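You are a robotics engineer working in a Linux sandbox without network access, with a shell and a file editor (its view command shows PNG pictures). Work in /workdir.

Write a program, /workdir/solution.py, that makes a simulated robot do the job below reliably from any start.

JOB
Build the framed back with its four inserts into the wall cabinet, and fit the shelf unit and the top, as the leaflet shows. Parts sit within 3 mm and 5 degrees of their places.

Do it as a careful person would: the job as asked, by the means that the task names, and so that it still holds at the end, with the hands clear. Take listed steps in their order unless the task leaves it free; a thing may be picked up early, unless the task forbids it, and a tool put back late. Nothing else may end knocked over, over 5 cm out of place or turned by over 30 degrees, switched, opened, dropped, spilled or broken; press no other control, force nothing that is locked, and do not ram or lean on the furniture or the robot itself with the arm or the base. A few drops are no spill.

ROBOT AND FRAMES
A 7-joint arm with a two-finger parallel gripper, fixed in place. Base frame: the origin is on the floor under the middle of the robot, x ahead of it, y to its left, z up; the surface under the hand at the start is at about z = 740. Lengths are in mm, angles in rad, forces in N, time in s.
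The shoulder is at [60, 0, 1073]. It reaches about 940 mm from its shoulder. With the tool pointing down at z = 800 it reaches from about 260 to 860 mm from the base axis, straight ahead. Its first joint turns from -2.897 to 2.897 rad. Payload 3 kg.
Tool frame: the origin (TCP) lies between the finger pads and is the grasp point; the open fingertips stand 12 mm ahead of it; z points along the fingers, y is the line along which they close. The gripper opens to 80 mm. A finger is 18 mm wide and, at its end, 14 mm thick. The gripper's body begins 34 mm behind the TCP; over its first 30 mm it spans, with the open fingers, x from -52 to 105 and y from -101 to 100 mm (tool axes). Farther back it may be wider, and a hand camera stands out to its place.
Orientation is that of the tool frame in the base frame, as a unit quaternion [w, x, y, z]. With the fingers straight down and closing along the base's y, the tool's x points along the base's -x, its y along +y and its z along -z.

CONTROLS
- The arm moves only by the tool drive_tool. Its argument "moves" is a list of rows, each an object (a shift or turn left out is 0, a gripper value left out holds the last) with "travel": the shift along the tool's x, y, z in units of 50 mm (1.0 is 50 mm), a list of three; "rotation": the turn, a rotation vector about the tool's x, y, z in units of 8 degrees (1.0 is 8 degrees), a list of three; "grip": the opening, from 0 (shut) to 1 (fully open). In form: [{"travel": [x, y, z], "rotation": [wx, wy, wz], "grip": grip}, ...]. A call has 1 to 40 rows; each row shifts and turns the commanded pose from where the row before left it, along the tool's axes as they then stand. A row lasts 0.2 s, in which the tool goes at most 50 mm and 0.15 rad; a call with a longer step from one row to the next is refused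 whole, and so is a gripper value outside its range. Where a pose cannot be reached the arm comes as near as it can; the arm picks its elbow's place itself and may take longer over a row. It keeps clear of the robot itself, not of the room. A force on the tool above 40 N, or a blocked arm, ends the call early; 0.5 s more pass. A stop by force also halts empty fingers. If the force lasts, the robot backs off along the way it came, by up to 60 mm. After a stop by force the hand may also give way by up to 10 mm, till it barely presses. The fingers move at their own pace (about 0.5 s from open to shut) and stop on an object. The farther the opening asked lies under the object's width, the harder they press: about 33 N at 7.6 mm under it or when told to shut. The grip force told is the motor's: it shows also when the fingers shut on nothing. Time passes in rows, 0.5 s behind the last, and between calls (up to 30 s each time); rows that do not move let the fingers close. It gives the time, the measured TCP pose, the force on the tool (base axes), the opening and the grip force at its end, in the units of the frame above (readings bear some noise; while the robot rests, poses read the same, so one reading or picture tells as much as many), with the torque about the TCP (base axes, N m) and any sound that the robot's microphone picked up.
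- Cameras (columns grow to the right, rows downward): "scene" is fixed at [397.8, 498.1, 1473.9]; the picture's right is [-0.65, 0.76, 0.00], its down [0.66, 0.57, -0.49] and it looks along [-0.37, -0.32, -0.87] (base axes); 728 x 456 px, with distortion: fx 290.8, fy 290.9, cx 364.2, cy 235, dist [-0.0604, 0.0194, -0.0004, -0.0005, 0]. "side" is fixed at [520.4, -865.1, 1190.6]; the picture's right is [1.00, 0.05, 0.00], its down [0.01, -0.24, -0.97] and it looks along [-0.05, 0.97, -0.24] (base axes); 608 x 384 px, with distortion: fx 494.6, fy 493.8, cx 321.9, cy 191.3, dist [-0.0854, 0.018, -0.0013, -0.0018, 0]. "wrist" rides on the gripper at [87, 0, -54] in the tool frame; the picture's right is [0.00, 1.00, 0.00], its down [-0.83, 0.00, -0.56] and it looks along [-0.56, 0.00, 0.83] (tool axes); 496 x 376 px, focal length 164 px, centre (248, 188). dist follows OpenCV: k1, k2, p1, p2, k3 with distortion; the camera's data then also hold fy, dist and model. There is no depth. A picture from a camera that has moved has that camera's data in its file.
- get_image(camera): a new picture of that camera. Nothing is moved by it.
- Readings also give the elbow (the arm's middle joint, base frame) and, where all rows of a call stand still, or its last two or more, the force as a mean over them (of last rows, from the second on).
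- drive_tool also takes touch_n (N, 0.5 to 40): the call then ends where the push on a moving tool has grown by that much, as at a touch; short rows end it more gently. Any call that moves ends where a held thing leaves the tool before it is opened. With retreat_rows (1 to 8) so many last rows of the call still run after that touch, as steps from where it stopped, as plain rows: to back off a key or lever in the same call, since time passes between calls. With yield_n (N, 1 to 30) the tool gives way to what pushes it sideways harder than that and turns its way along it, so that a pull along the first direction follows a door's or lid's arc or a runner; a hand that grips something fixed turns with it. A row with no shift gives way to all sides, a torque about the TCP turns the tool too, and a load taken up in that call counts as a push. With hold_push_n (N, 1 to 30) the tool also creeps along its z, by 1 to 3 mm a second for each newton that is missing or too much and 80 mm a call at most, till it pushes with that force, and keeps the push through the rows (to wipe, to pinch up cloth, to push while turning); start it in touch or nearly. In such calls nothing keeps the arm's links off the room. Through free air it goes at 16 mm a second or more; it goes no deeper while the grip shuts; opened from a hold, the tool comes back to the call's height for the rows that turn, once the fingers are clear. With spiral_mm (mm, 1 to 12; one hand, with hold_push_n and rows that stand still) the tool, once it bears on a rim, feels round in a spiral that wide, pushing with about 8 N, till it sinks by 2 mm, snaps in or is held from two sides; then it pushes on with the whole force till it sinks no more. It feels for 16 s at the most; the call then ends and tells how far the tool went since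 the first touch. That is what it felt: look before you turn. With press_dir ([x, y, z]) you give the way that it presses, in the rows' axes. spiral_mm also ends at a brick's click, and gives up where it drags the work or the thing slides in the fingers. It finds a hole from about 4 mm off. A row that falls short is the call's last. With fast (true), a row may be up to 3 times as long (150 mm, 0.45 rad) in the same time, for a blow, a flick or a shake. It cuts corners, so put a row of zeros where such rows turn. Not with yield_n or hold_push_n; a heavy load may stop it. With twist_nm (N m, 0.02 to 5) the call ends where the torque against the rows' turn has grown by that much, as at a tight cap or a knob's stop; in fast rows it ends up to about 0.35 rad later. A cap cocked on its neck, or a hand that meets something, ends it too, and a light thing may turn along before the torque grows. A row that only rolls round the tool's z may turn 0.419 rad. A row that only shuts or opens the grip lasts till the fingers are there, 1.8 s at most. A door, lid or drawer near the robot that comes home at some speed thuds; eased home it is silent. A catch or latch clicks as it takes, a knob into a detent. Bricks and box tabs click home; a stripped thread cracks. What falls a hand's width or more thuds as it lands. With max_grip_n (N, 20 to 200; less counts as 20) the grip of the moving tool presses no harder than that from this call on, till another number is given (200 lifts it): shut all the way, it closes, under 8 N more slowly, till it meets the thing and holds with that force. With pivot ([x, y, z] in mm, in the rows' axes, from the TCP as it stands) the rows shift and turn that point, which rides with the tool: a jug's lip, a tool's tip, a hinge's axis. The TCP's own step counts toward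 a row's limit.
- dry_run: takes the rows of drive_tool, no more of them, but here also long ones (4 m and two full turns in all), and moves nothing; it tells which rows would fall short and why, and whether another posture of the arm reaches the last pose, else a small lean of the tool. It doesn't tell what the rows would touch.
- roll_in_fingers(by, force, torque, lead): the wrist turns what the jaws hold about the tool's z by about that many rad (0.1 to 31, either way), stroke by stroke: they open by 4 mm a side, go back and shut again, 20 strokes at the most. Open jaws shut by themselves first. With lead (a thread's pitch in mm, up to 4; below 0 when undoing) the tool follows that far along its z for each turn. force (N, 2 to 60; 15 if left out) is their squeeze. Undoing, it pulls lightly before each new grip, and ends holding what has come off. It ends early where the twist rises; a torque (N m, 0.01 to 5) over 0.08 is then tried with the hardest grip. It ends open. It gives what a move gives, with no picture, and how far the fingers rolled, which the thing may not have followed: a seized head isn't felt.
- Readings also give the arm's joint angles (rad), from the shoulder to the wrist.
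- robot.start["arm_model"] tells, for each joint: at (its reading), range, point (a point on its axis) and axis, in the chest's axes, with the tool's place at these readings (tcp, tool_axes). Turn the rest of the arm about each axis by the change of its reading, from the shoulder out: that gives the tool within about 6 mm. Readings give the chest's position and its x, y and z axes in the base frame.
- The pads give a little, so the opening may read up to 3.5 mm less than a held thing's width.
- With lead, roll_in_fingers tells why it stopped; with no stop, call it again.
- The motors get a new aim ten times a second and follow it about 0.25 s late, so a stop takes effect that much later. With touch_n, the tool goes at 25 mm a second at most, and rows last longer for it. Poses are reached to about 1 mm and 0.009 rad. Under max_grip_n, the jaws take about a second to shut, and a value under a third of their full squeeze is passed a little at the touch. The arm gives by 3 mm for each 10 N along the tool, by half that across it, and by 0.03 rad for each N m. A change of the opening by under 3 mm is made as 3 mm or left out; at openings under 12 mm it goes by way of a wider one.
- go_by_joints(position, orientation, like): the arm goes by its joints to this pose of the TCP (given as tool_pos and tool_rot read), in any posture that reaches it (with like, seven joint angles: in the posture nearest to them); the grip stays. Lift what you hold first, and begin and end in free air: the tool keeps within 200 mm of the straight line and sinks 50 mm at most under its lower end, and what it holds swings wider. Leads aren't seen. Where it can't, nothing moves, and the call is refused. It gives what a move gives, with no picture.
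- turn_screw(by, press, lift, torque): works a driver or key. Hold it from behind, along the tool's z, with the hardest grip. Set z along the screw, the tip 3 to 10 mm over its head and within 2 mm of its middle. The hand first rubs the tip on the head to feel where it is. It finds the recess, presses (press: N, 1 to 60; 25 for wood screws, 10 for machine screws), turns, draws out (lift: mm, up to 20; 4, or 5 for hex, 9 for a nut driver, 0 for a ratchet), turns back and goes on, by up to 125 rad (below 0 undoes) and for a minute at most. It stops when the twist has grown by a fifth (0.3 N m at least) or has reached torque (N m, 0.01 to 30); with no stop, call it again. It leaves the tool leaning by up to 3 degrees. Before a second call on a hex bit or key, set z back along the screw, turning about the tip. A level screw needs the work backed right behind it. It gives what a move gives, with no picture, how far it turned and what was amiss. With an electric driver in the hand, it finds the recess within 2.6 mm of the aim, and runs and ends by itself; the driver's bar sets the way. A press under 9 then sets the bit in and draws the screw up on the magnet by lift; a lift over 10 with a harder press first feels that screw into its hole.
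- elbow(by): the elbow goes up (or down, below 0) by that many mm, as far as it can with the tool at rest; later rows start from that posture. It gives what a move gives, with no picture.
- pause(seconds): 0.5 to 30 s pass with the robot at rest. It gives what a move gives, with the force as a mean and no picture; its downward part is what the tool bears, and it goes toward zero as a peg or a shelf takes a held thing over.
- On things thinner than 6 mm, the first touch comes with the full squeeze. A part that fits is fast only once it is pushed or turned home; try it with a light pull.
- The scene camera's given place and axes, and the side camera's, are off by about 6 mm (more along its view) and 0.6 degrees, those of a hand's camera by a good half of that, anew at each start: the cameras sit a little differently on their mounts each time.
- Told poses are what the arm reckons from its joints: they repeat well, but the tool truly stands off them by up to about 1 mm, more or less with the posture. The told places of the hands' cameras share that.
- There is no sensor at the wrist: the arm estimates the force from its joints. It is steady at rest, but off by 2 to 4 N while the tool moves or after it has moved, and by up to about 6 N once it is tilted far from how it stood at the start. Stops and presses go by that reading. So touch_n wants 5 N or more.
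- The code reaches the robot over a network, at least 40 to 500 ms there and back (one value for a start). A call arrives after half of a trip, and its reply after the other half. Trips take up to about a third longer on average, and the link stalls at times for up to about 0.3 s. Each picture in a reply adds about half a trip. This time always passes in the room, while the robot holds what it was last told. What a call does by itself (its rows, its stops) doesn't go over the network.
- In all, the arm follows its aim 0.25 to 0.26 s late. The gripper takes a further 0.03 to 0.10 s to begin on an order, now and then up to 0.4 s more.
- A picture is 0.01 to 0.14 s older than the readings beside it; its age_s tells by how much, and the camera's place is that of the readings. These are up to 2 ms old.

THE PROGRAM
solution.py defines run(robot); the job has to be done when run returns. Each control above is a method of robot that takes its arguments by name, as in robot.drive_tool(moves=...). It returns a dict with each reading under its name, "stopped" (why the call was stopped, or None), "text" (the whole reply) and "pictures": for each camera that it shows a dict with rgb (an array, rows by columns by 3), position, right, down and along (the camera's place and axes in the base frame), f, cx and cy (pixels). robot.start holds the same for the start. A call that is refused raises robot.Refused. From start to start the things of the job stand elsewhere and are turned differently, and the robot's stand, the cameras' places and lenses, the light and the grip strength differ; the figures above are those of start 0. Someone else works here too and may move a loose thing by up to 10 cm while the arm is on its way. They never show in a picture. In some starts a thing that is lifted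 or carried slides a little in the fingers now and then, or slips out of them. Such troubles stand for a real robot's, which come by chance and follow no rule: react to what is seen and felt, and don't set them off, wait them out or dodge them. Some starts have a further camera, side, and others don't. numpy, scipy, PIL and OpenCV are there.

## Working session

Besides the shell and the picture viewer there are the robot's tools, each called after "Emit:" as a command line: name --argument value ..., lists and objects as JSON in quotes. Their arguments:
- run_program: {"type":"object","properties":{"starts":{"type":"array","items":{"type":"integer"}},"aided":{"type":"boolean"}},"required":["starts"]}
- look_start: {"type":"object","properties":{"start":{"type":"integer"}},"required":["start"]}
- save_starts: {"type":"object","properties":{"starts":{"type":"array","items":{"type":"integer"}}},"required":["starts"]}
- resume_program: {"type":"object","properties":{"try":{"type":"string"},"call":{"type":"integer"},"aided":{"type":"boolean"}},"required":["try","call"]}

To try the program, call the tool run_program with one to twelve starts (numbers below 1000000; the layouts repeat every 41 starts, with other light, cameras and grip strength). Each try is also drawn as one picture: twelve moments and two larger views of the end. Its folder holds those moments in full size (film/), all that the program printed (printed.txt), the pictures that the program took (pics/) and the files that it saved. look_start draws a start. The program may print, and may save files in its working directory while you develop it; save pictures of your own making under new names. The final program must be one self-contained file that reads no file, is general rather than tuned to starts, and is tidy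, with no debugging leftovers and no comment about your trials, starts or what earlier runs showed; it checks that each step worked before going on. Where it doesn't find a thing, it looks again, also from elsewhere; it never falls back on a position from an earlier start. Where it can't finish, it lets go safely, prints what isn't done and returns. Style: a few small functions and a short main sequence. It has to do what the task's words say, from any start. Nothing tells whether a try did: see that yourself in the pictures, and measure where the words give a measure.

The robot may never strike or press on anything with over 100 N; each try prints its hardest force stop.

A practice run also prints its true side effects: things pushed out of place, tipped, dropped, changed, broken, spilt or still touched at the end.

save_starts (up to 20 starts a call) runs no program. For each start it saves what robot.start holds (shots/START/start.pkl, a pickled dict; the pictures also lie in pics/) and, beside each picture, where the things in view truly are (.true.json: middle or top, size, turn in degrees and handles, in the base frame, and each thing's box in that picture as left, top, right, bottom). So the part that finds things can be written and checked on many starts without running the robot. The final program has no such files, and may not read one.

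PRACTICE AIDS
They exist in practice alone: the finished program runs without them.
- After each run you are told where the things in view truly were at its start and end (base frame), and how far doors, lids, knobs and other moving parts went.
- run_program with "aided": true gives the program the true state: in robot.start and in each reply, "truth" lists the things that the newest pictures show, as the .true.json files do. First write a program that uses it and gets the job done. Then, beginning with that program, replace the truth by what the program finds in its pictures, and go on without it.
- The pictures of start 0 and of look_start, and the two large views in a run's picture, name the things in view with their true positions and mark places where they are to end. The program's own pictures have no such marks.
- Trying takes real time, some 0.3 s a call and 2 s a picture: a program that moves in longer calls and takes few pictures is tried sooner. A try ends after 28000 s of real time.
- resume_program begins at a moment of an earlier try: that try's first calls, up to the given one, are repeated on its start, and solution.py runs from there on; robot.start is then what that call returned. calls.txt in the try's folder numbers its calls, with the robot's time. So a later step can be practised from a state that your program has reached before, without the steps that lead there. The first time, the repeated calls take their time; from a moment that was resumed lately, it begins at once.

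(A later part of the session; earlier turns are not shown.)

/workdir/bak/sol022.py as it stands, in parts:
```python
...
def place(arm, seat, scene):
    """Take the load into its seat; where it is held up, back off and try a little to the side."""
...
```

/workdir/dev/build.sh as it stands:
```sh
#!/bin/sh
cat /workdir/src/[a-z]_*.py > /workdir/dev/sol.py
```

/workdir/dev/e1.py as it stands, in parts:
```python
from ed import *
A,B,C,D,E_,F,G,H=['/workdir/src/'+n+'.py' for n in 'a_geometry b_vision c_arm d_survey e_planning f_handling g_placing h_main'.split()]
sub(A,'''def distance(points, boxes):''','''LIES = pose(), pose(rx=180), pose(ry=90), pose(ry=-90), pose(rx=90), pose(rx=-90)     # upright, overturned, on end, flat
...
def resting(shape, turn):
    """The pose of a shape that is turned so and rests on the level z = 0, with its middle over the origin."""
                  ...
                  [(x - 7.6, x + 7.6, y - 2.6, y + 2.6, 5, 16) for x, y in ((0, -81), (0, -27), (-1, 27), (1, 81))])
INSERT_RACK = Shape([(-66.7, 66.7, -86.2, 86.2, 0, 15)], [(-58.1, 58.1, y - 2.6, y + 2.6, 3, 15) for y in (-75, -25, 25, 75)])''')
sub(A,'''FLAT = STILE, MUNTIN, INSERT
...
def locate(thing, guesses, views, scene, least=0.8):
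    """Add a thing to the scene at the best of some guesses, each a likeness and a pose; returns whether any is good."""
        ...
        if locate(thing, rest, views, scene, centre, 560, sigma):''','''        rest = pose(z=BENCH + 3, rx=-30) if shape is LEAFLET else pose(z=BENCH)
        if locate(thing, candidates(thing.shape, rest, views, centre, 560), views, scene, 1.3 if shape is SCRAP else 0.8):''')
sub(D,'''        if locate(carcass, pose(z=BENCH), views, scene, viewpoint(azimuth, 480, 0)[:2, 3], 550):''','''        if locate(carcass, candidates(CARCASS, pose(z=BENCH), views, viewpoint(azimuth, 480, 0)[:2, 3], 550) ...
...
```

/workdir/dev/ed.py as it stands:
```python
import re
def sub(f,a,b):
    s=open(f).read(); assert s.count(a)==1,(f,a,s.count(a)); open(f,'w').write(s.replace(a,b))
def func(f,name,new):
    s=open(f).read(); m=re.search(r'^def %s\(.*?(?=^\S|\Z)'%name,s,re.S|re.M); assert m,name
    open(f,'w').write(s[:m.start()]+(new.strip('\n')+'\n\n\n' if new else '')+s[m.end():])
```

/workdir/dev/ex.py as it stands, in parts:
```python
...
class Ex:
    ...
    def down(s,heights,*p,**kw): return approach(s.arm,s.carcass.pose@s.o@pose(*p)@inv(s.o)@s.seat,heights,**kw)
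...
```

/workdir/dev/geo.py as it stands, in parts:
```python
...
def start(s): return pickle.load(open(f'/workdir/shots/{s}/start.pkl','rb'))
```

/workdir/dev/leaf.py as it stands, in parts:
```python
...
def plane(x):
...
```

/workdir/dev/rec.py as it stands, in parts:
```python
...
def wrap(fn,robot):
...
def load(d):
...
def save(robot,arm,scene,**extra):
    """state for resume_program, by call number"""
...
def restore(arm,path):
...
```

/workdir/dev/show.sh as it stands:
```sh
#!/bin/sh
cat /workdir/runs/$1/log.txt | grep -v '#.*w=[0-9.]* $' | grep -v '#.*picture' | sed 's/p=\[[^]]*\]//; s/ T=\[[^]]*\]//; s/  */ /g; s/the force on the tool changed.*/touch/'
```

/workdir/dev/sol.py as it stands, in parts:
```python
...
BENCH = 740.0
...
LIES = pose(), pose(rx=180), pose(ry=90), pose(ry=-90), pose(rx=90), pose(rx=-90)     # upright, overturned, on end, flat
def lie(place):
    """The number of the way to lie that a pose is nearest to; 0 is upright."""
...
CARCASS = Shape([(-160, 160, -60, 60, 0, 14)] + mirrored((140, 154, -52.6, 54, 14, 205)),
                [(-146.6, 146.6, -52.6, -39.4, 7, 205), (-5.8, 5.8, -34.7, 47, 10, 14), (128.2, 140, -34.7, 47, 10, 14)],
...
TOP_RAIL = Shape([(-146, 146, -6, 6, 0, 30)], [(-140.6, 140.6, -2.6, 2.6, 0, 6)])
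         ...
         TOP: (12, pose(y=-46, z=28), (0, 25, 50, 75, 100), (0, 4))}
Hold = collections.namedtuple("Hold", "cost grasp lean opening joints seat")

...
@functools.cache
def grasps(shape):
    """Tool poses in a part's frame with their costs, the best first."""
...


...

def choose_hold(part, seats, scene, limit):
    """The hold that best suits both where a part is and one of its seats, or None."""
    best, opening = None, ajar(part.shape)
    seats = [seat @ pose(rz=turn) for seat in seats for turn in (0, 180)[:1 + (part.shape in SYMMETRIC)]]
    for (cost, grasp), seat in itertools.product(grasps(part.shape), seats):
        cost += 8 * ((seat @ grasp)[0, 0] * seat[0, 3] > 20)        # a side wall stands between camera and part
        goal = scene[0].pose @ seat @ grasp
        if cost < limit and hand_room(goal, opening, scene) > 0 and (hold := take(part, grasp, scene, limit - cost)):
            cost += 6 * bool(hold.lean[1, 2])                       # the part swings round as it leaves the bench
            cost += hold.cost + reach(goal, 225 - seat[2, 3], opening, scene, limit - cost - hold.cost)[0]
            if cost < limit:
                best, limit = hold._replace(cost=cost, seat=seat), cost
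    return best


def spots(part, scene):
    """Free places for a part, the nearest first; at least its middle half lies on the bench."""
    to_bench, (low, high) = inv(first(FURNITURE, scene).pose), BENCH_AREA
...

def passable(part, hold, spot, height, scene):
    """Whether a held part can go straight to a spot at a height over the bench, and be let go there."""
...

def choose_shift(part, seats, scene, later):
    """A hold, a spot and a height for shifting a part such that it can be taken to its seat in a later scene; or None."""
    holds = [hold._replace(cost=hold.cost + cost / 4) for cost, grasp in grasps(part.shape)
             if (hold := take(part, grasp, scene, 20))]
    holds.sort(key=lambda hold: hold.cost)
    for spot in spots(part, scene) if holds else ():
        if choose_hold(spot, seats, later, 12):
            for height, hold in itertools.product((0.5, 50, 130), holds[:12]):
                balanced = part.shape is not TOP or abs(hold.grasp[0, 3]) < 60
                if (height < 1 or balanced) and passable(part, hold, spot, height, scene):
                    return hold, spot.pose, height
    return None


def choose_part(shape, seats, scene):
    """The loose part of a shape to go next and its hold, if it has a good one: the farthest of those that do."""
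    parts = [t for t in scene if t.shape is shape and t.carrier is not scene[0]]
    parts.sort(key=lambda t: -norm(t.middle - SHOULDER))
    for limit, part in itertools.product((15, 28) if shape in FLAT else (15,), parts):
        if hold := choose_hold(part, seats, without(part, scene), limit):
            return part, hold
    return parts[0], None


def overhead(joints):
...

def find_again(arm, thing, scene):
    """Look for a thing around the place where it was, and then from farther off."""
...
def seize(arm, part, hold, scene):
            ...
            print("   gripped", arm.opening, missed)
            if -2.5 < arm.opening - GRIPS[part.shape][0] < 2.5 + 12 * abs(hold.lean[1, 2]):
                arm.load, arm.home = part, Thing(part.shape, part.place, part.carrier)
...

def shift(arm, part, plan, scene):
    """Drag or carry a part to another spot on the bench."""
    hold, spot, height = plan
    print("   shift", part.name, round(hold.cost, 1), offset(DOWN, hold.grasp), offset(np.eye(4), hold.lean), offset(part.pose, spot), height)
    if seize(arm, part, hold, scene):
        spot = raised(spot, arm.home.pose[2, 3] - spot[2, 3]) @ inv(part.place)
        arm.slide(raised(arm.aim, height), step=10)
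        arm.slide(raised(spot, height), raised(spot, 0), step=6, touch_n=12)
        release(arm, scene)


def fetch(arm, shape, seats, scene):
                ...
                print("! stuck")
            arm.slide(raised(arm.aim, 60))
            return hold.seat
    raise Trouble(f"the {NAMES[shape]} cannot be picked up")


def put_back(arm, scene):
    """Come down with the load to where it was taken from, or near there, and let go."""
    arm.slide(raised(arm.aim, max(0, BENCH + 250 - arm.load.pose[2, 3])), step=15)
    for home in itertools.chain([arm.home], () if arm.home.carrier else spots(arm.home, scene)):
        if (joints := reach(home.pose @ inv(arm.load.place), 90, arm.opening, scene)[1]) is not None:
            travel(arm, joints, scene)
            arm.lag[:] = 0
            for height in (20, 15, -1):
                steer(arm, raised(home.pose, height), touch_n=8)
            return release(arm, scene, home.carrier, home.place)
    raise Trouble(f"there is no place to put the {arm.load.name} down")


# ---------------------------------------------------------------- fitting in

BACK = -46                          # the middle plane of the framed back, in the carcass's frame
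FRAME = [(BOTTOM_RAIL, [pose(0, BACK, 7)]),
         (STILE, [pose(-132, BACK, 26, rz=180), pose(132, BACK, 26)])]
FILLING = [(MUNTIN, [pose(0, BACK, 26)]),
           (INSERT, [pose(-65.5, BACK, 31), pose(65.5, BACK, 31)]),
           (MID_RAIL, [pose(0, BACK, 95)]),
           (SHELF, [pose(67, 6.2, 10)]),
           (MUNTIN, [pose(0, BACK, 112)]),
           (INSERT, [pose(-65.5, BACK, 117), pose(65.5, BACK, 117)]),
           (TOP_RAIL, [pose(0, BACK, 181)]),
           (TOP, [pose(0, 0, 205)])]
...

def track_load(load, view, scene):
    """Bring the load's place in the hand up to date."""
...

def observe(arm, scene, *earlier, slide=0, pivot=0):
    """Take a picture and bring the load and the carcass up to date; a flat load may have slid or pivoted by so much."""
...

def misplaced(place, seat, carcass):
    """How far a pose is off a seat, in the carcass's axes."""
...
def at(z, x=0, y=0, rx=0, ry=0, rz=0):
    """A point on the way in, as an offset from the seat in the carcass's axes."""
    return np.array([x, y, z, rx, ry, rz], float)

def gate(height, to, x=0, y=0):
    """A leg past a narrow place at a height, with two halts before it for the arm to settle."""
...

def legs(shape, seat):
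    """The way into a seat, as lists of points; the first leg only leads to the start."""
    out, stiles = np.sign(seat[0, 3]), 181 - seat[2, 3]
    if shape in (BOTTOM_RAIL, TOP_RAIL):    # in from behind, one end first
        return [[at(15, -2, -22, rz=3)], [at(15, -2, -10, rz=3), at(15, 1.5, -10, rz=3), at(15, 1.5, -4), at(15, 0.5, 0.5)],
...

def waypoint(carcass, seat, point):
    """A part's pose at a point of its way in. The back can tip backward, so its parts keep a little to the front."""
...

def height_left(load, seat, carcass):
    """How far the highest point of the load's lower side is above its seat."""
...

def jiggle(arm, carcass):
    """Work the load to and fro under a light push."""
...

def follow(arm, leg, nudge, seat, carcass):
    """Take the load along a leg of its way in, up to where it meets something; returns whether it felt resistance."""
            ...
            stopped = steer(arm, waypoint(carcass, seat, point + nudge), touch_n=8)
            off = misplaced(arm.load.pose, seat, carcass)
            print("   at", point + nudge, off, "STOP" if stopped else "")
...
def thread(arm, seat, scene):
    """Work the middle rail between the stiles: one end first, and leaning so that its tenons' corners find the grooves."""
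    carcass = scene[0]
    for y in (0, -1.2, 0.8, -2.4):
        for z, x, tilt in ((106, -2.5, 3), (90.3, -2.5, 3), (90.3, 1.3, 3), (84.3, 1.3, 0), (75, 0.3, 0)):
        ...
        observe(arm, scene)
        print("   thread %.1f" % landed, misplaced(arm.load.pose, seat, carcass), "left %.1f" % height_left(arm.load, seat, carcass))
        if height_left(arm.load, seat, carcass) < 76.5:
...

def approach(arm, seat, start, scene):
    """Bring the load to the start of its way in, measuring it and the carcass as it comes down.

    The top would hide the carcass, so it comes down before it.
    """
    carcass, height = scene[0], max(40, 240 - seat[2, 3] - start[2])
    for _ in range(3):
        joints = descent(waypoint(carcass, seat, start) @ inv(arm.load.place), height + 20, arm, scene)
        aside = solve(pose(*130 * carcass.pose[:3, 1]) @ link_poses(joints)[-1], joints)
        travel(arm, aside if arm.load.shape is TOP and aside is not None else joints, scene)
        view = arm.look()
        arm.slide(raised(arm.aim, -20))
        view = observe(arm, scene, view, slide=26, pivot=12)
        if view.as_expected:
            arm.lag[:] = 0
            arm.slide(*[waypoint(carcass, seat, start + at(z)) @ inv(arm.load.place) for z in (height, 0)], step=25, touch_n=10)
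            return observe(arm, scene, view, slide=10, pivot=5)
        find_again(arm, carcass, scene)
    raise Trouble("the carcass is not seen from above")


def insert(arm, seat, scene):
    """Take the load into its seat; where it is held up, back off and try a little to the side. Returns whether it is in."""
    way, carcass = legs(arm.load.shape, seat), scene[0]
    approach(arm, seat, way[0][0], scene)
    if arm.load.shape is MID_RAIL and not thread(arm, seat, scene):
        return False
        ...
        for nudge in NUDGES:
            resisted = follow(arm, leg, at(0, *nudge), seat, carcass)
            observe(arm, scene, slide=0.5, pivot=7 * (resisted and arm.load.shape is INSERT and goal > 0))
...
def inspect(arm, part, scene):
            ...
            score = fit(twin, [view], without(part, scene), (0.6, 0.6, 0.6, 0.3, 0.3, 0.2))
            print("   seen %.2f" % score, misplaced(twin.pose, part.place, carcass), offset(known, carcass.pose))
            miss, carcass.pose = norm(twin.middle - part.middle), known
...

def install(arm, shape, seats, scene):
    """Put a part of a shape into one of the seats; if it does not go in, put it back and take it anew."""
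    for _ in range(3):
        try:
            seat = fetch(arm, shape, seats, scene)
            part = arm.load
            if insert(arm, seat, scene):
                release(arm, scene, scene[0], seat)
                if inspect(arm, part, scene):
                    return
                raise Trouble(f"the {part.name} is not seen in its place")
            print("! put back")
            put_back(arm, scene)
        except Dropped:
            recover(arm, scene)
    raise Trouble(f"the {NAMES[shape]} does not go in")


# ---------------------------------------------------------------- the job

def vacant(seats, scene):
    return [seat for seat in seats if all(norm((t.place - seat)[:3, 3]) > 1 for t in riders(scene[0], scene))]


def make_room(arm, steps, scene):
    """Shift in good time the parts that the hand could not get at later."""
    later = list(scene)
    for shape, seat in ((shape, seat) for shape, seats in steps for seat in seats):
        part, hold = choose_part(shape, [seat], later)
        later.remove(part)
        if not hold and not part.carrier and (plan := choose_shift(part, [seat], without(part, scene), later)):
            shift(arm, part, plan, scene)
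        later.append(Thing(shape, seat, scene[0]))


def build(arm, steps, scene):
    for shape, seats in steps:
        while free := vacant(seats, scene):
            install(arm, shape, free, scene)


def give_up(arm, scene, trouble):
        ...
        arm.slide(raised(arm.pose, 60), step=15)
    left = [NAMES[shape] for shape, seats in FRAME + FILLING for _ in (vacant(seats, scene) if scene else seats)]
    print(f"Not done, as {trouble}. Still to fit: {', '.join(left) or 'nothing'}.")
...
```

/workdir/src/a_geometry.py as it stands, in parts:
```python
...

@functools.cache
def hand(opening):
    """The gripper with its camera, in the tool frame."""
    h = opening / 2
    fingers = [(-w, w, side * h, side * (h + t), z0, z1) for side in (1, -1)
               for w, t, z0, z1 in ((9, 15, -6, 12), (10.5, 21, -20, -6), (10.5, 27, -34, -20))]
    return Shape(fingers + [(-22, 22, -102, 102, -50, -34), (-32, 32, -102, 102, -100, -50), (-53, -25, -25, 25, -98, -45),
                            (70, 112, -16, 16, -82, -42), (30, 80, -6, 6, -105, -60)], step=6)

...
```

```bash
cd /workdir/dev && cat > e2.py <<'E'
from ed import *
A,B,C,D,E_,F,G,H=['/workdir/src/'+n+'.py' for n in 'a_geometry b_vision c_arm d_survey e_planning f_handling g_placing h_main'.split()]
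sub(D,"1.3 if shape is SCRAP else 0.8","1.1 if shape is SCRAP else 0.8")
sub(E_,'''Hold = collections.namedtuple("Hold", "cost grasp lean opening joints seat")''','''Hold = collections.namedtuple("Hold", "cost grasp width lean opening joints seat")''')
func(E_,'ajar','''
def ajar(width):
    """The opening at which the fingers just clear a part."""
    return max(width + 5, 13)


def standing_grasps(shape):
    width, frame, shifts, rises = GRIPS[shape]
    for x, z, turn, tilt in itertools.product({*shifts, *np.negative(shifts)}, rises, (0, 180), (0, -12, 12, -24, 24, -36, -48)):
        cost = (x / (25 if shape is TOP else 35)) ** 2 + z / 4 + abs(tilt) / 12
        yield cost, frame @ pose(x, 0, z, rz=turn) @ DOWN @ pose(ry=tilt), width


def lying_grasps(shape, turn):
    """From above, or slanting so that the hand can give the part a quarter turn; the fingertips just clear the ground."""
    for heading in range(0, 360, 90):
        frame = inv(resting(shape, pose(rz=heading) @ turn))
        length, width, height = abs((shape.high - shape.low) @ frame[:3, :3])
        shifts = {0} | {side * (length / 2 - end) for side in (1, -1) for end in (8, 22, 45, 65) if end < length / 2}
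        for x, tilt in itertools.product(shifts if width < 72 else (), (0, 20, 42, -48)):
            fingertip = 12 * np.cos(np.radians(tilt)) + 9 * np.sin(np.radians(abs(tilt)))
            z = max(height - 18, fingertip + height / 5)
            yield abs(x) / 40 + abs(tilt) / 20 - 5, frame @ pose(x, 0, z) @ DOWN @ pose(ry=tilt), width
''')
s=open(E_).read().replace("@functools.cache\ndef grasps","def grasps"); open(E_,'w').write(s)
func(E_,'grasps','''
@functools.cache
def grasps(shape, way):
    """Costs, tool poses in its frame and widths for taking a part that lies in one of the ways; the best first."""
    found = lying_grasps(shape, LIES[way]) if way else standing_grasps(shape)
    return sorted(((cost, grasp, width) for cost, grasp, width in found
                   if gap(Thing(hand(round(ajar(width))), grasp), Thing(shape, np.eye(4))) > 2), key=lambda f: f[0])
''')
func(E_,'take','''
def take(part, grasp, width, scene, limit):
    """The best way to close on a part with a grasp, or None; on the bench, the hand may be offset or lean sideways."""
    loose, best = not part.carrier and not lie(part.pose), None
    for y, roll in ((0, 0), (1.5, 0), (-1.5, 0), (0, 9), (0, -9), (0, 18), (0, -18))[:7 if loose else 1]:
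        lean, opening, extra = pose(y=y, rx=roll), ajar(width) + abs(roll) / 2.2, abs(y) + abs(roll) / 1.5
        if extra < limit:
            cost, joints = reach(part.pose @ grasp @ lean, 90, opening, scene, limit - extra)
            if joints is not None:
                best, limit = Hold(cost + extra, grasp, width, lean, opening, joints, None), cost + extra
    return best


def spots(part, turn, scene):
    """Free places for a part that is turned so, the nearest first; at least its middle half lies on the bench."""
    to_bench, (low, high) = inv(first(FURNITURE, scene).pose), BENCH_AREA
    heading = (part.pose @ inv(LIES[lie(part.pose)]))[:, 0]
    here = pose(*part.middle[:2], BENCH, rz=np.degrees(np.arctan2(heading[1], heading[0])))
    room = 12 if lie(part.pose) else min(8, *(gap(part, thing) - 1 for thing in scene))
    steps = (0, 35, -35, 70, -70, 110, -110, 160, -160, 220, -220)
    for x, y, yaw in sorted(itertools.product(steps, steps, (0, 25, -25, 90)), key=lambda m: norm(np.multiply(m, (1, 1, 2)))):
        spot = Thing(part.shape, here @ pose(x, y, rz=yaw) @ resting(part.shape, turn))
        points = apply(to_bench @ spot.pose, (part.shape.points + part.shape.middle) / 2)[:, :2]
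        if ((low < points) & (points < high)).all() and all(gap(spot, thing, 13) > room for thing in scene):
            yield spot


def vacant(seats, scene):
    return [seat for seat in seats if all(norm(t.middle - seat.middle) > 35 for t in riders(seat.carrier, scene))]


def stands(part, scene):
    """Seats in a rack or on the bench in which a quarter turn stands a fallen part upright, or at least on end."""
    shape, way = part.shape, lie(part.pose)
    on_end = way == 1 or (way > 3 and shape not in POSTS)
    turns = LIES[2:4] if on_end else LIES[:1 + (shape in REVERSIBLE)]
    if shape in FLAT or (shape is MID_RAIL and on_end):
        rack = first(POST_RACK if shape in POSTS else INSERT_RACK, scene)
        sockets = [raised(place, 6 * (shape is MID_RAIL)) for kind, place in CONTENTS[rack.shape] if kind in (shape, INSERT)]
        free = vacant([Thing(INSERT, place, rack) for place in sockets], scene)
        return [Thing(shape, socket.place @ resting(shape, turn), rack) for socket in free for turn in turns]
    return [spot for turn in turns for spot in itertools.islice(spots(part, turn, scene), 0, 40, 5)]
''')
s=open(E_).read(); i=s.index('def spots(part, scene)'); j=s.index('def passable'); open(E_,'w').write(s[:i]+s[j:])
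func(E_,'choose_hold','''
def choose_hold(part, seats, scene, limit):
    """The hold that best suits both where a part is and one of its seats, or None; a fallen part's seats are its stands."""
    best, turns = None, (0, 180)[:1 + (part.shape in SYMMETRIC)]
    seats = [Thing(seat.shape, seat.place @ pose(rz=turn), seat.carrier)
             for seat in (stands(part, scene) if lie(part.pose) else seats) for turn in turns]
    for cost, grasp, width in grasps(part.shape, lie(part.pose)):
        goals = [(seat, goal) for seat in seats if (goal := seat.pose @ grasp)[2, 2] < -0.6]
        hold = cost < limit and goals and take(part, grasp, width, scene, limit - cost)
        for seat, goal in goals if hold else ():
            blind = seat.carrier and ((seat.place @ grasp)[0, 0] * seat.place[0, 3] > 20 or goal[2, 0] > 0.6)
            total = cost + hold.cost + 8 * bool(blind) + 6 * bool(hold.lean[1, 2])
            height = 225 - seat.place[2, 3] if seat.carrier is scene[0] else 70
            if total < limit and (total := total + reach(goal, height, ajar(width), scene, limit - total)[0]) < limit:
                best, limit = hold._replace(cost=total, seat=seat), total
    return best
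''')
func(E_,'choose_shift','''
def choose_shift(part, seats, scene, later):
    """A hold, a spot and a height for shifting a part such that it can be taken to its seat in a later scene; or None."""
    holds = [hold._replace(cost=hold.cost + cost / 4) for cost, grasp, width in grasps(part.shape, lie(part.pose))
             if (hold := take(part, grasp, width, scene, 20))]
    holds.sort(key=lambda hold: hold.cost)
    for spot in spots(part, LIES[lie(part.pose)], scene) if holds else ():
        if choose_hold(spot, seats, later, 12):
            for height, hold in itertools.product((0.5, 50, 130), holds[:12]):
                balanced = part.shape is not TOP or abs(hold.grasp[0, 3]) < 60
                if (height < 1 or balanced) and passable(part, hold, spot, height, scene):
                    return hold, spot, height
    return None
''')
func(E_,'choose_part','''
def choose_part(shape, seats, scene):
    """The loose part of a shape to go next and its hold, if it has a good one: a fallen one, or else the farthest."""
    parts = [t for t in scene if t.shape is shape and t.carrier is not scene[0]]
    parts.sort(key=lambda t: (not lie(t.pose), -norm(t.middle - SHOULDER)))
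    for limit, part in itertools.product((15, 28) if shape in FLAT else (15,), parts):
        if hold := choose_hold(part, seats, without(part, scene), limit):
            return part, hold
    return parts[0], None
''')

func(F,'find_again','''
def look_at(arm, point, heading, scene):
    """A close view of a point from one side, as a list that is empty if the hand has no room there."""
    for height in (100, 170, 250):
        if (joints := reach(pose(*point, rz=heading) @ pose(-70, 0, height) @ DOWN, 0, arm.opening, scene, 3)[1]) is not None:
            with contextlib.suppress(Unreachable):
                travel(arm, joints, scene)
                return [arm.look()]
    return []


def falls(thing, home, views, radius):
    """Guesses at where a thing is now: standing on the bench, lying there or on something low, or askew in its rack."""
    shape = thing.shape
    rests = [] if shape in FLAT else [pose(z=BENCH)]
    if shape in (*RAILS, *FLAT):
        turns = (LIES[4], LIES[2]) if shape in POSTS else (LIES[4], LIES[1]) if shape in (BOTTOM_RAIL, TOP_RAIL) else (LIES[4],)
        rests += [raised(resting(shape, turn), BENCH + z) for turn in turns for z in (0, 14)]
    guesses = [guess for rest in rests for guess in candidates(shape, rest, views, thing.middle, radius)]
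    if home.carrier and shape is INSERT:
        guesses += [(0.55, home.pose @ pose(x, 0, 7, ry=-6 * np.sign(x))) for x in (-32, -16, 16, 32)]
    return guesses


def find_again(arm, thing, scene):
    """Look for a thing around the place where it was, and then from farther off; one that has fallen is measured closely."""
    azimuth, radius, views = bearing(thing.middle), min(norm((thing.middle - SHOULDER)[:2]), 660), []
    home = Thing(thing.shape, thing.place, thing.carrier)
    for turn, height, search in ((0, 320, 220), (20, 400, 350), (45, 400, 700)):
        for side in (-1, 0, 1):
            for joints in itertools.islice(postures(viewpoint(azimuth - side * turn, radius, height, 70 * side)), 1):
                with contextlib.suppress(Unreachable):
                    travel(arm, joints, scene)
                    views.append(arm.look())
        if sight(thing, views, scene, RESTING) > 0.7:
            return
        if locate(thing, falls(thing, home, views, search), views, scene, 1.05):
            print("! found again", thing.name, offset(home.pose, thing.pose), thing.pose[2, :3])
            if not lie(thing.pose) and thing.shape not in FLAT:
                return
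            close = [view for heading in (0, 90, 180, 270) for view in look_at(arm, thing.middle, azimuth + heading, scene)]
            if locate(thing, [(0.55, thing.pose)], views[-3:] + close, scene, 1.1):
                print("! measured", thing.name, offset(home.pose, thing.pose), thing.pose[2, :3])
                thing.carrier, thing.pose = None if lie(thing.pose) else home.carrier, thing.pose
                return
            thing.place, thing.carrier = home.place, home.carrier
    raise Trouble(f"the {thing.name} is not found")
''')
sub(F,"arm.opening - GRIPS[part.shape][0] <","arm.opening - hold.width <")
func(F,'release','''
def release(arm, seat, scene):
    """Open the fingers and draw them off upward, leaving the load in a seat."""
    part, arm.load = arm.load, None
    arm.grip(ajar(arm.opening))
    part.place, part.carrier = seat.place, seat.carrier
    scene.append(part)
    arm.slide(raised(arm.pose, 30), step=10)
    arm.slide(raised(arm.aim, 50))
''')
func(F,'shift','''
def shift(arm, part, plan, scene):
    """Drag or carry a part to another spot on the bench."""
    hold, spot, height = plan
    print("   shift", part.name, round(hold.cost, 1), offset(DOWN, hold.grasp), offset(np.eye(4), hold.lean), offset(part.pose, spot.pose), height)
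    if seize(arm, part, hold, scene):
        goal = raised(spot.pose, np.clip(part.middle[2] - spot.middle[2], -1, 1)) @ inv(part.place)
        arm.slide(raised(arm.aim, height), step=10)
        arm.slide(raised(goal, height), raised(goal, -1 * (height > 1)), step=6, touch_n=12)
        release(arm, Thing(part.shape, part.pose), scene)
''')
sub(F,'''            arm.slide(raised(arm.aim, 60))
            return hold.seat''','''            arm.slide(raised(arm.aim, 60))
            for thing in (part, arm.home, hold.seat) if lie(hold.seat.pose) == 1 else ():
                thing.place = thing.place @ resting(shape, LIES[1])         # the same either way up
            return hold.seat''')
func(F,'put_back','')

func(G,'track_load','''
def edge_on(load):
    """Whether a load is held by its faces, so that the camera lies in its plane."""
    return abs(load.place[1, 1]) > 0.9


def track_load(load, view, scene):
    """Bring the load's place in the hand up to date."""
    pads = load.pose @ pose(*inv(load.place)[:3, 3])
    if load.shape in FLAT and edge_on(load):
        before = load.place
        score = fit(load, [view], scene, (0.01, 0.5, 0.01, 0.3, 0.01, 0.3), pads)
        print("   held %.2f" % score, offset(before, load.place))
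    elif load.shape in RAILS and edge_on(load):
        refit(load, view, scene, (0.01, 0.5, 0.2, 0.3, 0.1, 0.3), (0.01, 0.5, 5, 0.3, 2.5, 0.3), pads)
    else:
        refit(load, view, scene, (0.7, 0.7, 0.7, 0.7, 0.7, 0.3), (1.5, 1.5, 5, 3, 3, 0.5), pose(*pads[:3, 3]))
''')
func(G,'observe','''
def observe(arm, seat, scene, *earlier, slide=0, pivot=0):
    """Take a picture and update the load and what its seat is in; a flat load may have slid or pivoted by so much."""
    view, base, screens = arm.look(), seat.carrier, scene + [arm.load]
    if pivot and arm.load.shape in FLAT and edge_on(arm.load):
        arm.load.place = slipped(arm.load, [*earlier, view], scene, slide, pivot)
    track_load(arm.load, view, scene)
    view.as_expected = (not base or not in_sight(base, view, screens)
                        or refit(base, view, screens, (0.6, 0.6, 0.4, 0.01, 0.01, 0.15), (3, 3, 0.6, 0.01, 0.01, 1)) > 0.45)
    return view


def origin(seat):
    """The frame at a seat that has the axes of what the seat is in."""
    return (seat.carrier.pose if seat.carrier else np.eye(4)) @ pose(*seat.place[:3, 3])
''')
func(G,'misplaced','''
def misplaced(part, seat):
    """How far a part is off a seat."""
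    return offset(origin(seat), part.pose @ inv(seat.pose) @ origin(seat))
''')
sub(G,"as an offset from the seat in the carcass's axes.","as an offset from the seat.")
sub(G,'''def legs(shape, seat):
    """The way into a seat, as lists of points; the first leg only leads to the start."""
    out, stiles = np.sign(seat[0, 3]), 181 - seat[2, 3]
''','''def legs(seat):
    """The way into a seat, as lists of points; the first leg only leads to the start."""
    shape, out, stiles = seat.shape, np.sign(seat.place[0, 3]), 181 - seat.place[2, 3]
    if not in_cabinet(seat):
        return [[at(26)], gate(11, -3)]
''')
sub(G,'def gate(height','''def in_cabinet(thing):
    return bool(thing.carrier) and thing.carrier.shape is CARCASS


def gate(height''')
func(G,'waypoint','''
def waypoint(seat, point):
    """A part's pose at a point of its way in. The back can tip backward, so its parts keep a little to the front."""
    return origin(seat) @ pose(*point + at(0, y=0.15 * (seat.place[1, 3] == BACK))) @ inv(origin(seat)) @ seat.pose
''')
func(G,'height_left','''
def height_left(load, seat):
    """How far the highest point of the load's lower side is above its seat."""
    corners = list(itertools.product(*np.c_[load.shape.low, load.shape.high]))
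    now, seated = (apply(inv(origin(seat)) @ thing.pose, corners)[:, 2] for thing in (load, seat))
    return (now - seated)[seated < seated.min() + 1].max()
''')
func(G,'jiggle','''
def jiggle(arm, seat):
    """Work the load to and fro under a light push."""
    shifts = [(0, 0), (0, -1.4), (1.8, -0.5), (0, 1), (-1.8, -0.5), (0, -1.4), (0, 0.8), (0, 0)]
    arm.slide(*[pose(*origin(seat)[:3, :3] @ (x, y, -2)) @ arm.aim for x, y in shifts], step=1.5)
''')
s=open(G).read()
for a,b in (("def follow(arm, leg, nudge, seat, carcass)","def follow(arm, leg, nudge, seat)"),("waypoint(carcass, seat,","waypoint(seat,"),
            ("misplaced(arm.load.pose, seat, carcass)","misplaced(arm.load, seat)"),("jiggle(arm, carcass)","jiggle(arm, seat)"),
            ("height_left(arm.load, seat, carcass)","height_left(arm.load, seat)"),("observe(arm, scene","observe(arm, seat, scene"),
            ("    carcass = scene[0]\n    for y in","    for y in"),("follow(arm, leg, at(0, *nudge), seat, carcass)","follow(arm, leg, at(0, *nudge), seat)"),
            ("misplaced(twin.pose, part.place, carcass)","misplaced(twin, part)")):
    assert a in s,a; s=s.replace(a,b)
open(G,'w').write(s)
func(G,'approach','''
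def approach(arm, seat, start, scene):
    """Bring the load to the start of its way in, measuring it and the carcass as it comes down.

    The top would hide the carcass, so it comes down before it.
    """
    height = max(40, 240 - seat.place[2, 3] - start[2]) if in_cabinet(seat) else 25
    for _ in range(3):
        joints = descent(waypoint(seat, start) @ inv(arm.load.place), height + 20, arm, scene)
        aside = solve(pose(*130 * scene[0].pose[:3, 1]) @ link_poses(joints)[-1], joints)
        travel(arm, aside if seat.shape is TOP and in_cabinet(seat) and aside is not None else joints, scene)
        view = arm.look()
        arm.slide(raised(arm.aim, -20))
        view = observe(arm, seat, scene, view, slide=26, pivot=12)
        if view.as_expected or not in_cabinet(seat):
            arm.lag[:] = 0
            arm.slide(*[waypoint(seat, start + at(z)) @ inv(arm.load.place) for z in (height, 0)], step=25, touch_n=10)
            return observe(arm, seat, scene, view, slide=10, pivot=5)
        find_again(arm, scene[0], scene)
    raise Trouble("the carcass is not seen from above")
''')
sub(G,'''    way, carcass = legs(arm.load.shape, seat), scene[0]
''','''    way = legs(seat)
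''')
sub(G,"    if arm.load.shape is MID_RAIL and not thread","    if seat.shape is MID_RAIL and in_cabinet(seat) and not thread")
func(G,'recover','''
def put_back(arm, scene):
    """Come down with the load to where it was taken from, or near there, and let go."""
    arm.slide(raised(arm.aim, max(0, BENCH + 250 - arm.load.pose[2, 3])), step=15)
    home = arm.home
    for seat in itertools.chain([home], () if home.carrier else spots(home, LIES[lie(home.pose)], scene)):
        if reach(seat.pose @ inv(arm.load.place), 90, arm.opening, scene)[1] is not None:
            if not insert(arm, seat, scene):
                arm.slide(raised(arm.aim, -20), step=5, touch_n=8)
            return release(arm, seat, scene)
    raise Trouble(f"there is no place to put the {arm.load.name} down")


def recover(arm, scene):
    """Find the part that has slipped out of the fingers: at its old place or under the hand."""
    part, arm.load = arm.load, None
    print("! dropped", part.name, "at", part.middle, "home", arm.home.middle)
    if norm((part.middle - arm.home.middle)[:2]) < 60:
        part.place, part.carrier = arm.home.place, arm.home.carrier
    else:
        part.place, part.carrier = raised(part.pose, BENCH - part.middle[2]), None
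    scene.append(part)
    arm.slide(raised(arm.pose, 60))
    find_again(arm, part, scene)
''')
func(G,'install','''
def install(arm, shape, seats, scene):
    """Put a part of a shape into one of the seats. A fallen one is stood up first; one that does not go in is taken anew."""
    for _ in range(7):
        try:
            seat = fetch(arm, shape, seats, scene)
            part = arm.load
            if not insert(arm, seat, scene):
                print("! put back")
                put_back(arm, scene)
                continue
            release(arm, seat, scene)
        except Dropped:
            recover(arm, scene)
            continue
        if in_cabinet(seat):
            if inspect(arm, part, scene):
                return
            raise Trouble(f"the {part.name} is not seen in its place")
        print("! stood up", part.name, lie(part.pose))
    raise Trouble(f"the {NAMES[shape]} does not go in")
''')
func(H,'vacant','''
def open_seats(shape, places, scene):
    return vacant([Thing(shape, place, scene[0]) for place in places], scene)
''')
func(H,'make_room','''
def make_room(arm, steps, scene):
    """Shift in good time the parts that the hand could not get at later."""
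    later = list(scene)
    for seat in [seat for shape, places in steps for seat in open_seats(shape, places, scene)]:
        part, hold = choose_part(seat.shape, [seat], later)
        later.remove(part)
        if not hold and not part.carrier and (plan := choose_shift(part, [seat], without(part, scene), later)):
            try:
                shift(arm, part, plan, scene)
            except Dropped:
                recover(arm, scene)
        later.append(seat)
''')
func(H,'build','''
def build(arm, steps, scene):
    for shape, places in steps:
        while seats := open_seats(shape, places, scene):
            install(arm, shape, seats, scene)
''')
sub(H,"for shape, seats in FRAME + FILLING for _ in (vacant(seats, scene) if scene else seats)]","for shape, places in FRAME + FILLING for _ in (open_seats(shape, places, scene) if scene else places)]")
E
python e2.py && ./build.sh && cat > t14.py <<'E'
from dv import *
import io,contextlib
SH={v:k for k,v in NAMES.items()}
def scene_of(st):
    sc=[Thing(SH[n],T) for n,T in pickle.load(open(f'/workdir/tmp/scene{st}.pkl','rb'))]
    for t in sc:
        if t.shape in FLAT:
            T=t.pose; t.carrier=[r for r in sc if r.shape is (INSERT_RACK if t.shape is INSERT else POST_RACK)][0]; t.pose=T
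    return sc+[Thing(FURNITURE,first(POST_RACK,sc).pose)]
def fake_shift(arm,part,plan,scene):
    global out
    out+=' [%s%s%d,%d,%d%s]'%(part.name[0]+part.name[-1],'D' if plan[2]<1 else 'C',*offset(part.pose,plan[1].pose)[[0,1,5]].round(),'r' if abs(plan[0].lean[1,2])>.01 else ''); part.pose=plan[1].pose
sol.shift=fake_shift
if __name__=='__main__':
  for st in map(int,sys.argv[1:]):
    if not os.path.exists(f'/workdir/tmp/scene{st}.pkl'): continue
    scene=scene_of(st); out=f'{st:2d}:'; t0=time.time()
    for sh,seats in FRAME+FILLING:
      for _ in seats:
        fr=open_seats(sh,seats,scene)
        if len(riders(scene[0],scene))==3: make_room(None,FILLING,scene); out+=' |'
        part,h=choose_part(sh,fr,scene); o=without(part,scene); seat=fr[0]
        if not h and not part.carrier and (p:=choose_shift(part,fr,o,o)): fake_shift(None,part,p,scene); part,h=choose_part(sh,fr,scene)
        h=h or choose_hold(part,fr,o,28)
        if h: seat=h.seat; out+=' %2.0f%s'%(h.cost,'r' if abs(h.lean[1,2])>.01 else 'y' if h.lean[1,3] else '')
        else: out+=' ---'
        part.carrier,part.place=scene[0],seat.place
    print(out,'%.0fs'%(time.time()-t0),flush=True)
E
(python t14.py $(seq 0 2 39) > ../tmp/o1.txt 2>&1 &  python t14.py $(seq 1 2 39) > ../tmp/o2.txt 2>&1; wait); cat ../tmp/o1.txt ../tmp/o2.txt | sort -n
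```

```text
 0: 10  4  3 |  2  9  6  5  0  0  3  2  3  1 7s
 1:  4  6  3 |  2  7  6  3  0  0  3  1  7y  1 8s
 2:  3  4  3 [mlD0,0,25] |  2 10  4  6  5  0  1  0  4  2 16s
 3: 10  4  3 |  2  7 10  5  0  0  3  1  3  2 6s
 4: [blC-35,-35,0r]  5  9  3 [mlD-35,0,-25] [tpD0,0,-25r] |  2  4  1  8 12r  0  0  0  4  9 26s
 5: [blD-70,0,0]  8  9  3 [mlD-35,0,0] |  2  1  1  7  2  0  2  1  3  1 19s
 6: [blD-35,0,0]  9  5  4 |  2  3  4  6  0  0  2  0  3  7 12s
 7: [blD-35,0,0] 10  5  3 [mlD-35,0,0] |  2  1  1  7  0  0  3  2  3  4 17s
 8: [blD-35,0,0]  9  5  3 |  2  4  6  4  0  0  3  1  3  2 16s
 9:  3  6  3 |  2  3  2 15y  0  0  0  0  3  9 8s
10: [blD70,0,0]  7  6  3 |  2  3  3  8  2  0  1  0  3  1 13s
11:  7  5  3 |  2  3  5 14  0  0  3  3  3  1 9s
12: 10  6  3 |  2  3  4 12  0  0  1  0  3  1 7s
13:  9  5  3 [mlD0,-35,0] [tpD-35,35,0] |  2  5  5  7y  1  0  1  0  4 12 25s
14: 11  9  7 |  2  5  6  9y  0  0  1  1  4  6 10s
15: [blD35,0,0] 10  4  3 [mlD35,0,0] [tpD0,35,0] |  2  3  4  8y  0  0  1  0  3  3 23s
16:  3  9  3 |  2  4  4  6  0  0  0  0  3  1 5s
17:  8  4  3 |  2  3  4  7  0  0  1  0  3  2 5s
18:  5  5  3 |  2  4  6  3  0  0  1  0  4  5 6s
20:  3  4  3 [mlD35,0,0] |  2 11  2  4  0  0  3  0  3  6 9s
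21: [blD35,0,0]  9  5  3 |  2  5  4  6  1  0  2  0  3  3 11s
22:  5  5  3 [mlD-35,0,0] |  2  3  4  6  0  0  1  0  3  5y 11s
23: [blD0,35,0r]  5  4  3 [mlD35,0,0] [tpD0,35,0] |  2  3  2  6  0  0  1  0  3  3 19s
24: [blD70,0,0]  8 12  3 |  2  5  3  5  0  0  2  0  3  1 18s
25:  5  4  3 |  2  3  7  3  0  0  3  2  3  2 5s
26: 11  4  3 [mlD35,0,0] |  2  8 14  6  0  0  3  1  3  2 9s
29: 13  4  3 [stD35,0,0r] |  2  1  1  3  0  0  1  0  4 13r 8s
30: [blD-70,0,0]  7  4  3 [stC0,0,90r] [tpD0,35,25] |  2  4  4  8  0  0  0  0  3  7 43s
31: 12  5  3 |  2  1  1  6  0  0  2  2  6y 12 12s
32:  4  6  4 [tpD0,35,0] |  2  2  2  3  0  0  0  2  5  2 10s
34:  7  4  3 |  2  4  4  3  0  0  1  0  3  2 4s
35:  6  5  3 [stC-110,-35,0r] |  2  4  5  3 11  0  3  1  4 --- 29s
36: [blD-35,0,0]  8  5  3 |  2  3  2  3  0  0  0  0 12 14 16s
37: ---  3 --- [mlD-70,0,0] |  3  1  4  5  0  0  4 15 11  1 28s
38:  6  4  3 [tpD0,35,0] |  2  7  8  3  0  0  1  0  3  8y 9s
39: [blD-70,0,0]  7  4  3 [mlD35,-35,0] |  2  3  3  6  1  0  1  0  4  2 18s
```

```bash
cd /workdir/dev && cat > wrapper.py <<'E'
import sys; sys.path.insert(0,'/workdir/dev')
import rec, sol, numpy as np, os
RESUME=None      # state file
STOP=99          # number of parts after which to end
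DROPS=lambda start: {}   # step -> 'low' or 'swing': practice drops
class Stop(Exception): pass
def main(robot):
    install,survey,fetch,state=sol.install,sol.survey,sol.fetch,[]
    start=int(os.getcwd().split('start')[-1]); drops=DROPS(start); dice=np.random.default_rng(start)
    def logged(arm,shape,seats,scene):
        n=len(sol.riders(scene[0],scene))
        rec.save(robot,arm,scene)
        if n>=STOP: raise Stop
        print('STEP',n,sol.NAMES[shape]); install(arm,shape,seats,scene)
    def begin(arm,scene):
        state[:]=arm,scene
        if RESUME: scene[:]=rec.restore(arm,RESUME)[0]; arm.aim=arm.pose
        else: survey(arm,scene)
    def clumsy(arm,shape,seats,scene):
        seat=fetch(arm,shape,seats,scene); kind=drops.pop(len(sol.riders(scene[0],scene)),None)
        if kind:
            print('! practice drop',kind)
            if kind=='low': arm.slide(sol.pose(*arm.aim[:3,0]*dice.uniform(-14,14))@sol.raised(arm.aim,dice.uniform(-30,0))@sol.pose(rx=dice.uniform(-2,2)),step=10)
            else:
                way=(seat.middle-arm.load.middle)*dice.uniform(0.1,0.45); arm.slide(sol.raised(arm.aim,130),step=30)
                arm.slide(sol.pose(way[0],way[1])@sol.raised(arm.aim,0)@sol.pose(rx=dice.uniform(-6,6)),step=30)
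            load,arm.load=arm.load,None; arm.grip(40); arm.grip(0); arm.load=load; raise sol.Dropped()
        return seat
    sol.install,sol.survey,sol.fetch=logged,begin,clumsy
    try: sol.run(robot); rec.save(robot,*state); print('! end')
    except Stop: print('! stopped')
    finally: sol.install,sol.survey,sol.fetch=install,survey,fetch
def run(robot): rec.wrap(main,robot)
E
cat > use.sh <<'E'
#!/bin/sh
# use.sh 'RESUME=...' 'STOP=3' ... : writes the dev solution.py
cd /workdir/dev; ./build.sh; cp wrapper.py ../solution.py; for a in "$@"; do echo "$a" >> ../solution.py; done
E
chmod +x use.sh; ./use.sh "RESUME='/workdir/runs/028_start54/state107.pkl'" STOP=3; tail -4 ../solution.py
```

```text
    finally: sol.install,sol.survey,sol.fetch=install,survey,fetch
def run(robot): rec.wrap(main,robot)
RESUME='/workdir/runs/028_start54/state107.pkl'
STOP=3
```

Emit:
resume_program --try "028_start54" --call 119

```text
start 54: the program ran to its end; ended at 431 s after 136 calls; force stops 0; side effects: none; picture: runs/029_start54/film.png
truly, at the start (base frame, mm): 
truly, at the end (base frame, mm): 
! found again stile [  45.51 -157.59    1.86   -4.01  126.3   126.84] [-0.05  1.    0.  ]
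! measured stile [41.13  8.18  0.8  90.08  1.41  0.69] [-0.  1. -0.]
! stood up stile 0
! stopped
real 265 s, waiting 223 s, 136 calls
```

```bash
cd /workdir && dev/show.sh 029_start54 | cut -c1-190
```

```text
== state 0
STEP 2 stile
 hold stile 3.1 [ 12. 0. -143. 0. -12. 0.] [0. 0. 0. 0. 0. 0.]
 travel 40 2 [0, 0]
 watch [('top rail', 0.98)]
 far fit 0.10 [-0.71 0.04 -0.18 -0.09 -0.02 0.01]
 travel 40 2 [0, 0]
 travel 40 2 [0, 0]
 travel 40 2 [0, 0]
 stile 4 0 0.62 1.02
 stile 4 180 0.62 1.52
! found again stile [ 45.51 -157.59 1.86 -4.01 126.3 126.84] [-0.05 1. 0. ]
 travel 40 2 [0, 0]
 travel 40 2 [0, 0]
 travel 40 2 [0, 0]
 stile 4 0 0.55 0.87
 stile 4 180 0.55 1.34
! measured stile [41.13 8.18 0.8 90.08 1.41 0.69] [-0. 1. -0.]
 shift stile 3.3 [ -0. 10.75 -101. 83.74 83.74 -58.63] [0. 0. 0. 0. 0. 0.] [35. -0.31 35. -0.08 0. 0.28] 0.5
 travel 40 2 [0, 0]
 watch [('top rail', 0.95)]
 far fit 0.95 [-1.67 -0. -0.32 -0.03 -0.12 0. ]
 near fit 0.95 [-0.12 -0.03 -0.16 -0.1 0.01 0.01]
 gripped 27.4 [-0.5 -0.29 -0.24 -0.08 -0.06 -0.28]
 hold stile 6.9 [ 0. 11.34 -22. 98.86 98.86 -44.01] [0. 0. 0. 0. 0. 0.]
 travel 40 2 [0, 0]
 watch [('top rail', 0.91)]
 far fit 0.95 [-0.07 -0.38 -1.23 0. -0.26 0. ]
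 near fit 0.96 [-0. -0.03 -0.04 -0.03 -0.05 0.01]
 gripped 27.3 [-0.18 -0.21 -0.1 0.03 0. -0.16]
 travel 40 3 [0, 0]
 fit stile 0.74 [-0.39 0.97 0.55 0.09 -0.42 0.02] 0.94 [ 0.58 2. -3.42 -1.08 0.69 0.17]
 fit stile 0.93 [ 0.09 0.08 0.08 -0.05 0.07 0.03] 0.93 [ 0.08 0.06 0.05 -0.04 0.05 0.08]
 at [ 0. 0. 18. 0. 0. 0.] [ 0.76 0.06 17.67 -0.06 -0.25 -0.09] 
 at [ 0. 0. 15. 0. 0. 0.] [-0.55 -0.19 15.28 -0.02 -0.15 -0.04] 
 #61 drive t=292.2 F=[0.4, 0.4, -0.8] w=27.2 stopped in row 5: touch
 at [ 0. 0. -3. 0. 0. 0.] [ 0.2 0.37 1.68 -0.02 -0.15 -0.04] STOP
 #63 drive t=296.9 F=[0.0, 0.4, 0.6] w=27.2 stopped in row 2: touch
 at [ 0. 0. -3. 0. 0. 0.] [ 0.31 0.13 1.57 -0.06 -0.25 -0.09] STOP
 fit stile 0.87 [ 0.08 0.01 0.18 -0.5 0.15 0.08] 0.87 [ 0.28 0.18 0.37 -0.63 0.29 0.19]
 end [ 0.75 -0.95 1.65 -0.5 -0.47 0.05] left 1.8
! stood up stile 0
 hold stile 4.7 [ 12. 0. -143. 0. -12. 0.] [0. 0. 0. 0. 0. 0.]
 travel 40 2 [0, 0]
 watch [('carcass', 0.66), ('top', 0.79), ('top rail', 0.89)]
 far fit 0.89 [ 0.29 0.32 0.08 -0.04 -0.01 0.01]
 near fit 0.85 [ 0.04 -0.02 0.07 -0.04 0.01 0.09]
 gripped 12.0 [ 0.61 0.08 0.37 0.04 -0.16 -0.25]
 travel 40 3 [0, 0]
 slip [0.75 0.2 ] 0.52 0.65 +0.04
 held 0.90 [ 0. 0.63 0. -0.11 -0. -0.01]
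 fit carcass 0.68 [-1.01 1.11 -0.23 -0. 0. 0.12] 0.67 [-1.31 1.41 0.01 -0. 0. 0.08]
 slip [0.75 0.2 ] 0.48 0.61 +0.04
 held 0.94 [ 0. -0.25 -0. -0.13 -0. -0.01]
 fit carcass 0.96 [ 0.25 -0.36 -0.05 0. 0. -0.21] 0.96 [ 0.33 -0.23 -0.12 -0. 0. -0.28]
 at [-3. 0. 18. 0. 0. 0.] [-2.34 0.99 17.42 0.06 -0.16 0.03] 
 at [-3. 0. 15. 0. 0. 0.] [-2.39 0.21 14.82 0.06 -0.16 0.03] 
 at [-3. 0. 7. 0. 0. 0.] [-2.74 0.11 6.82 0.06 -0.16 0.03] 
 held 0.94 [ 0. -0.06 -0. -0.04 -0. -0.01]
 fit carcass 0.96 [ 0.08 0.11 -0.11 0. 0. -0.08] 0.96 [ 0.1 0.18 -0.13 -0. 0. -0.11]
 end [-2.72 -0.07 7.12 -0.04 -0.13 0.06] left 7.2
 at [1. 0. 7. 0. 0. 0.] [ 0.95 0.08 6.93 0.01 -0.16 0.1 ] 
 at [ 0.5 0. -3. 0. 0. 0. ] [ 0.48 0.44 0.1 -0.03 -0.05 0.09] 
 held 0.94 [ 0. -0.32 -0. -0.12 -0. -0. ]
 fit carcass 0.96 [ 0.19 -0.32 -0.09 -0. 0. 0.04] 0.96 [ 0.24 -0.39 -0.15 -0. 0. 0.06]
 end [ 0.47 0.03 0.21 -0.21 -0.18 -0.02] left 0.3
 travel 40 2 [20, 0]
 seen 0.74 [-0.34 0.33 0.31 -0.1 -0.11 -0.01] [ 2.87 -0.38 -0.3 -0. 0. 0.06]
 shift middle rail 0.4 [ -0. 0. -25. 0. 0. 0.] [0. 0. 0. 0. 0. 0.] [ 0.03 -35.01 -0.64 -0.05 -0.11 0. ] 0.5
 travel 34 2 [0, 40]
 watch [('carcass', 0.8), ('top', 0.78), ('middle rail', 0.96)]
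 far fit 0.96 [-0.13 -0.18 0.48 -0. -0.01 -0.19]
 near fit 0.93 [ 0.09 0.09 0.25 -0. -0. 0.01]
 gripped 11.6 [ 0.07 -0.02 -0.2 0.2 -0.04 0.1 ]
 shift top 0.2 [ -0. -46. -28. 0. 12. 0.] [0. 0. 0. 0. 0. 0.] [-34.97 -0.05 -0.87 -0.16 -0.09 0. ] 0.5
 travel 38 3 [60, 0]
 watch [('carcass', 0.96), ('top', 0.97)]
 far fit 0.97 [ 1.13 -0.04 -0.8 -0.06 -0.01 -0.05]
 near fit 0.97 [ 0.16 0. -0.05 -0.02 0.01 0.02]
 gripped 12.0 [ 0.21 -0.2 -0.16 -0.03 -0.11 -0.3 ]
== state 136
! stopped
real 265 s, waiting 223 s, 136 calls
```

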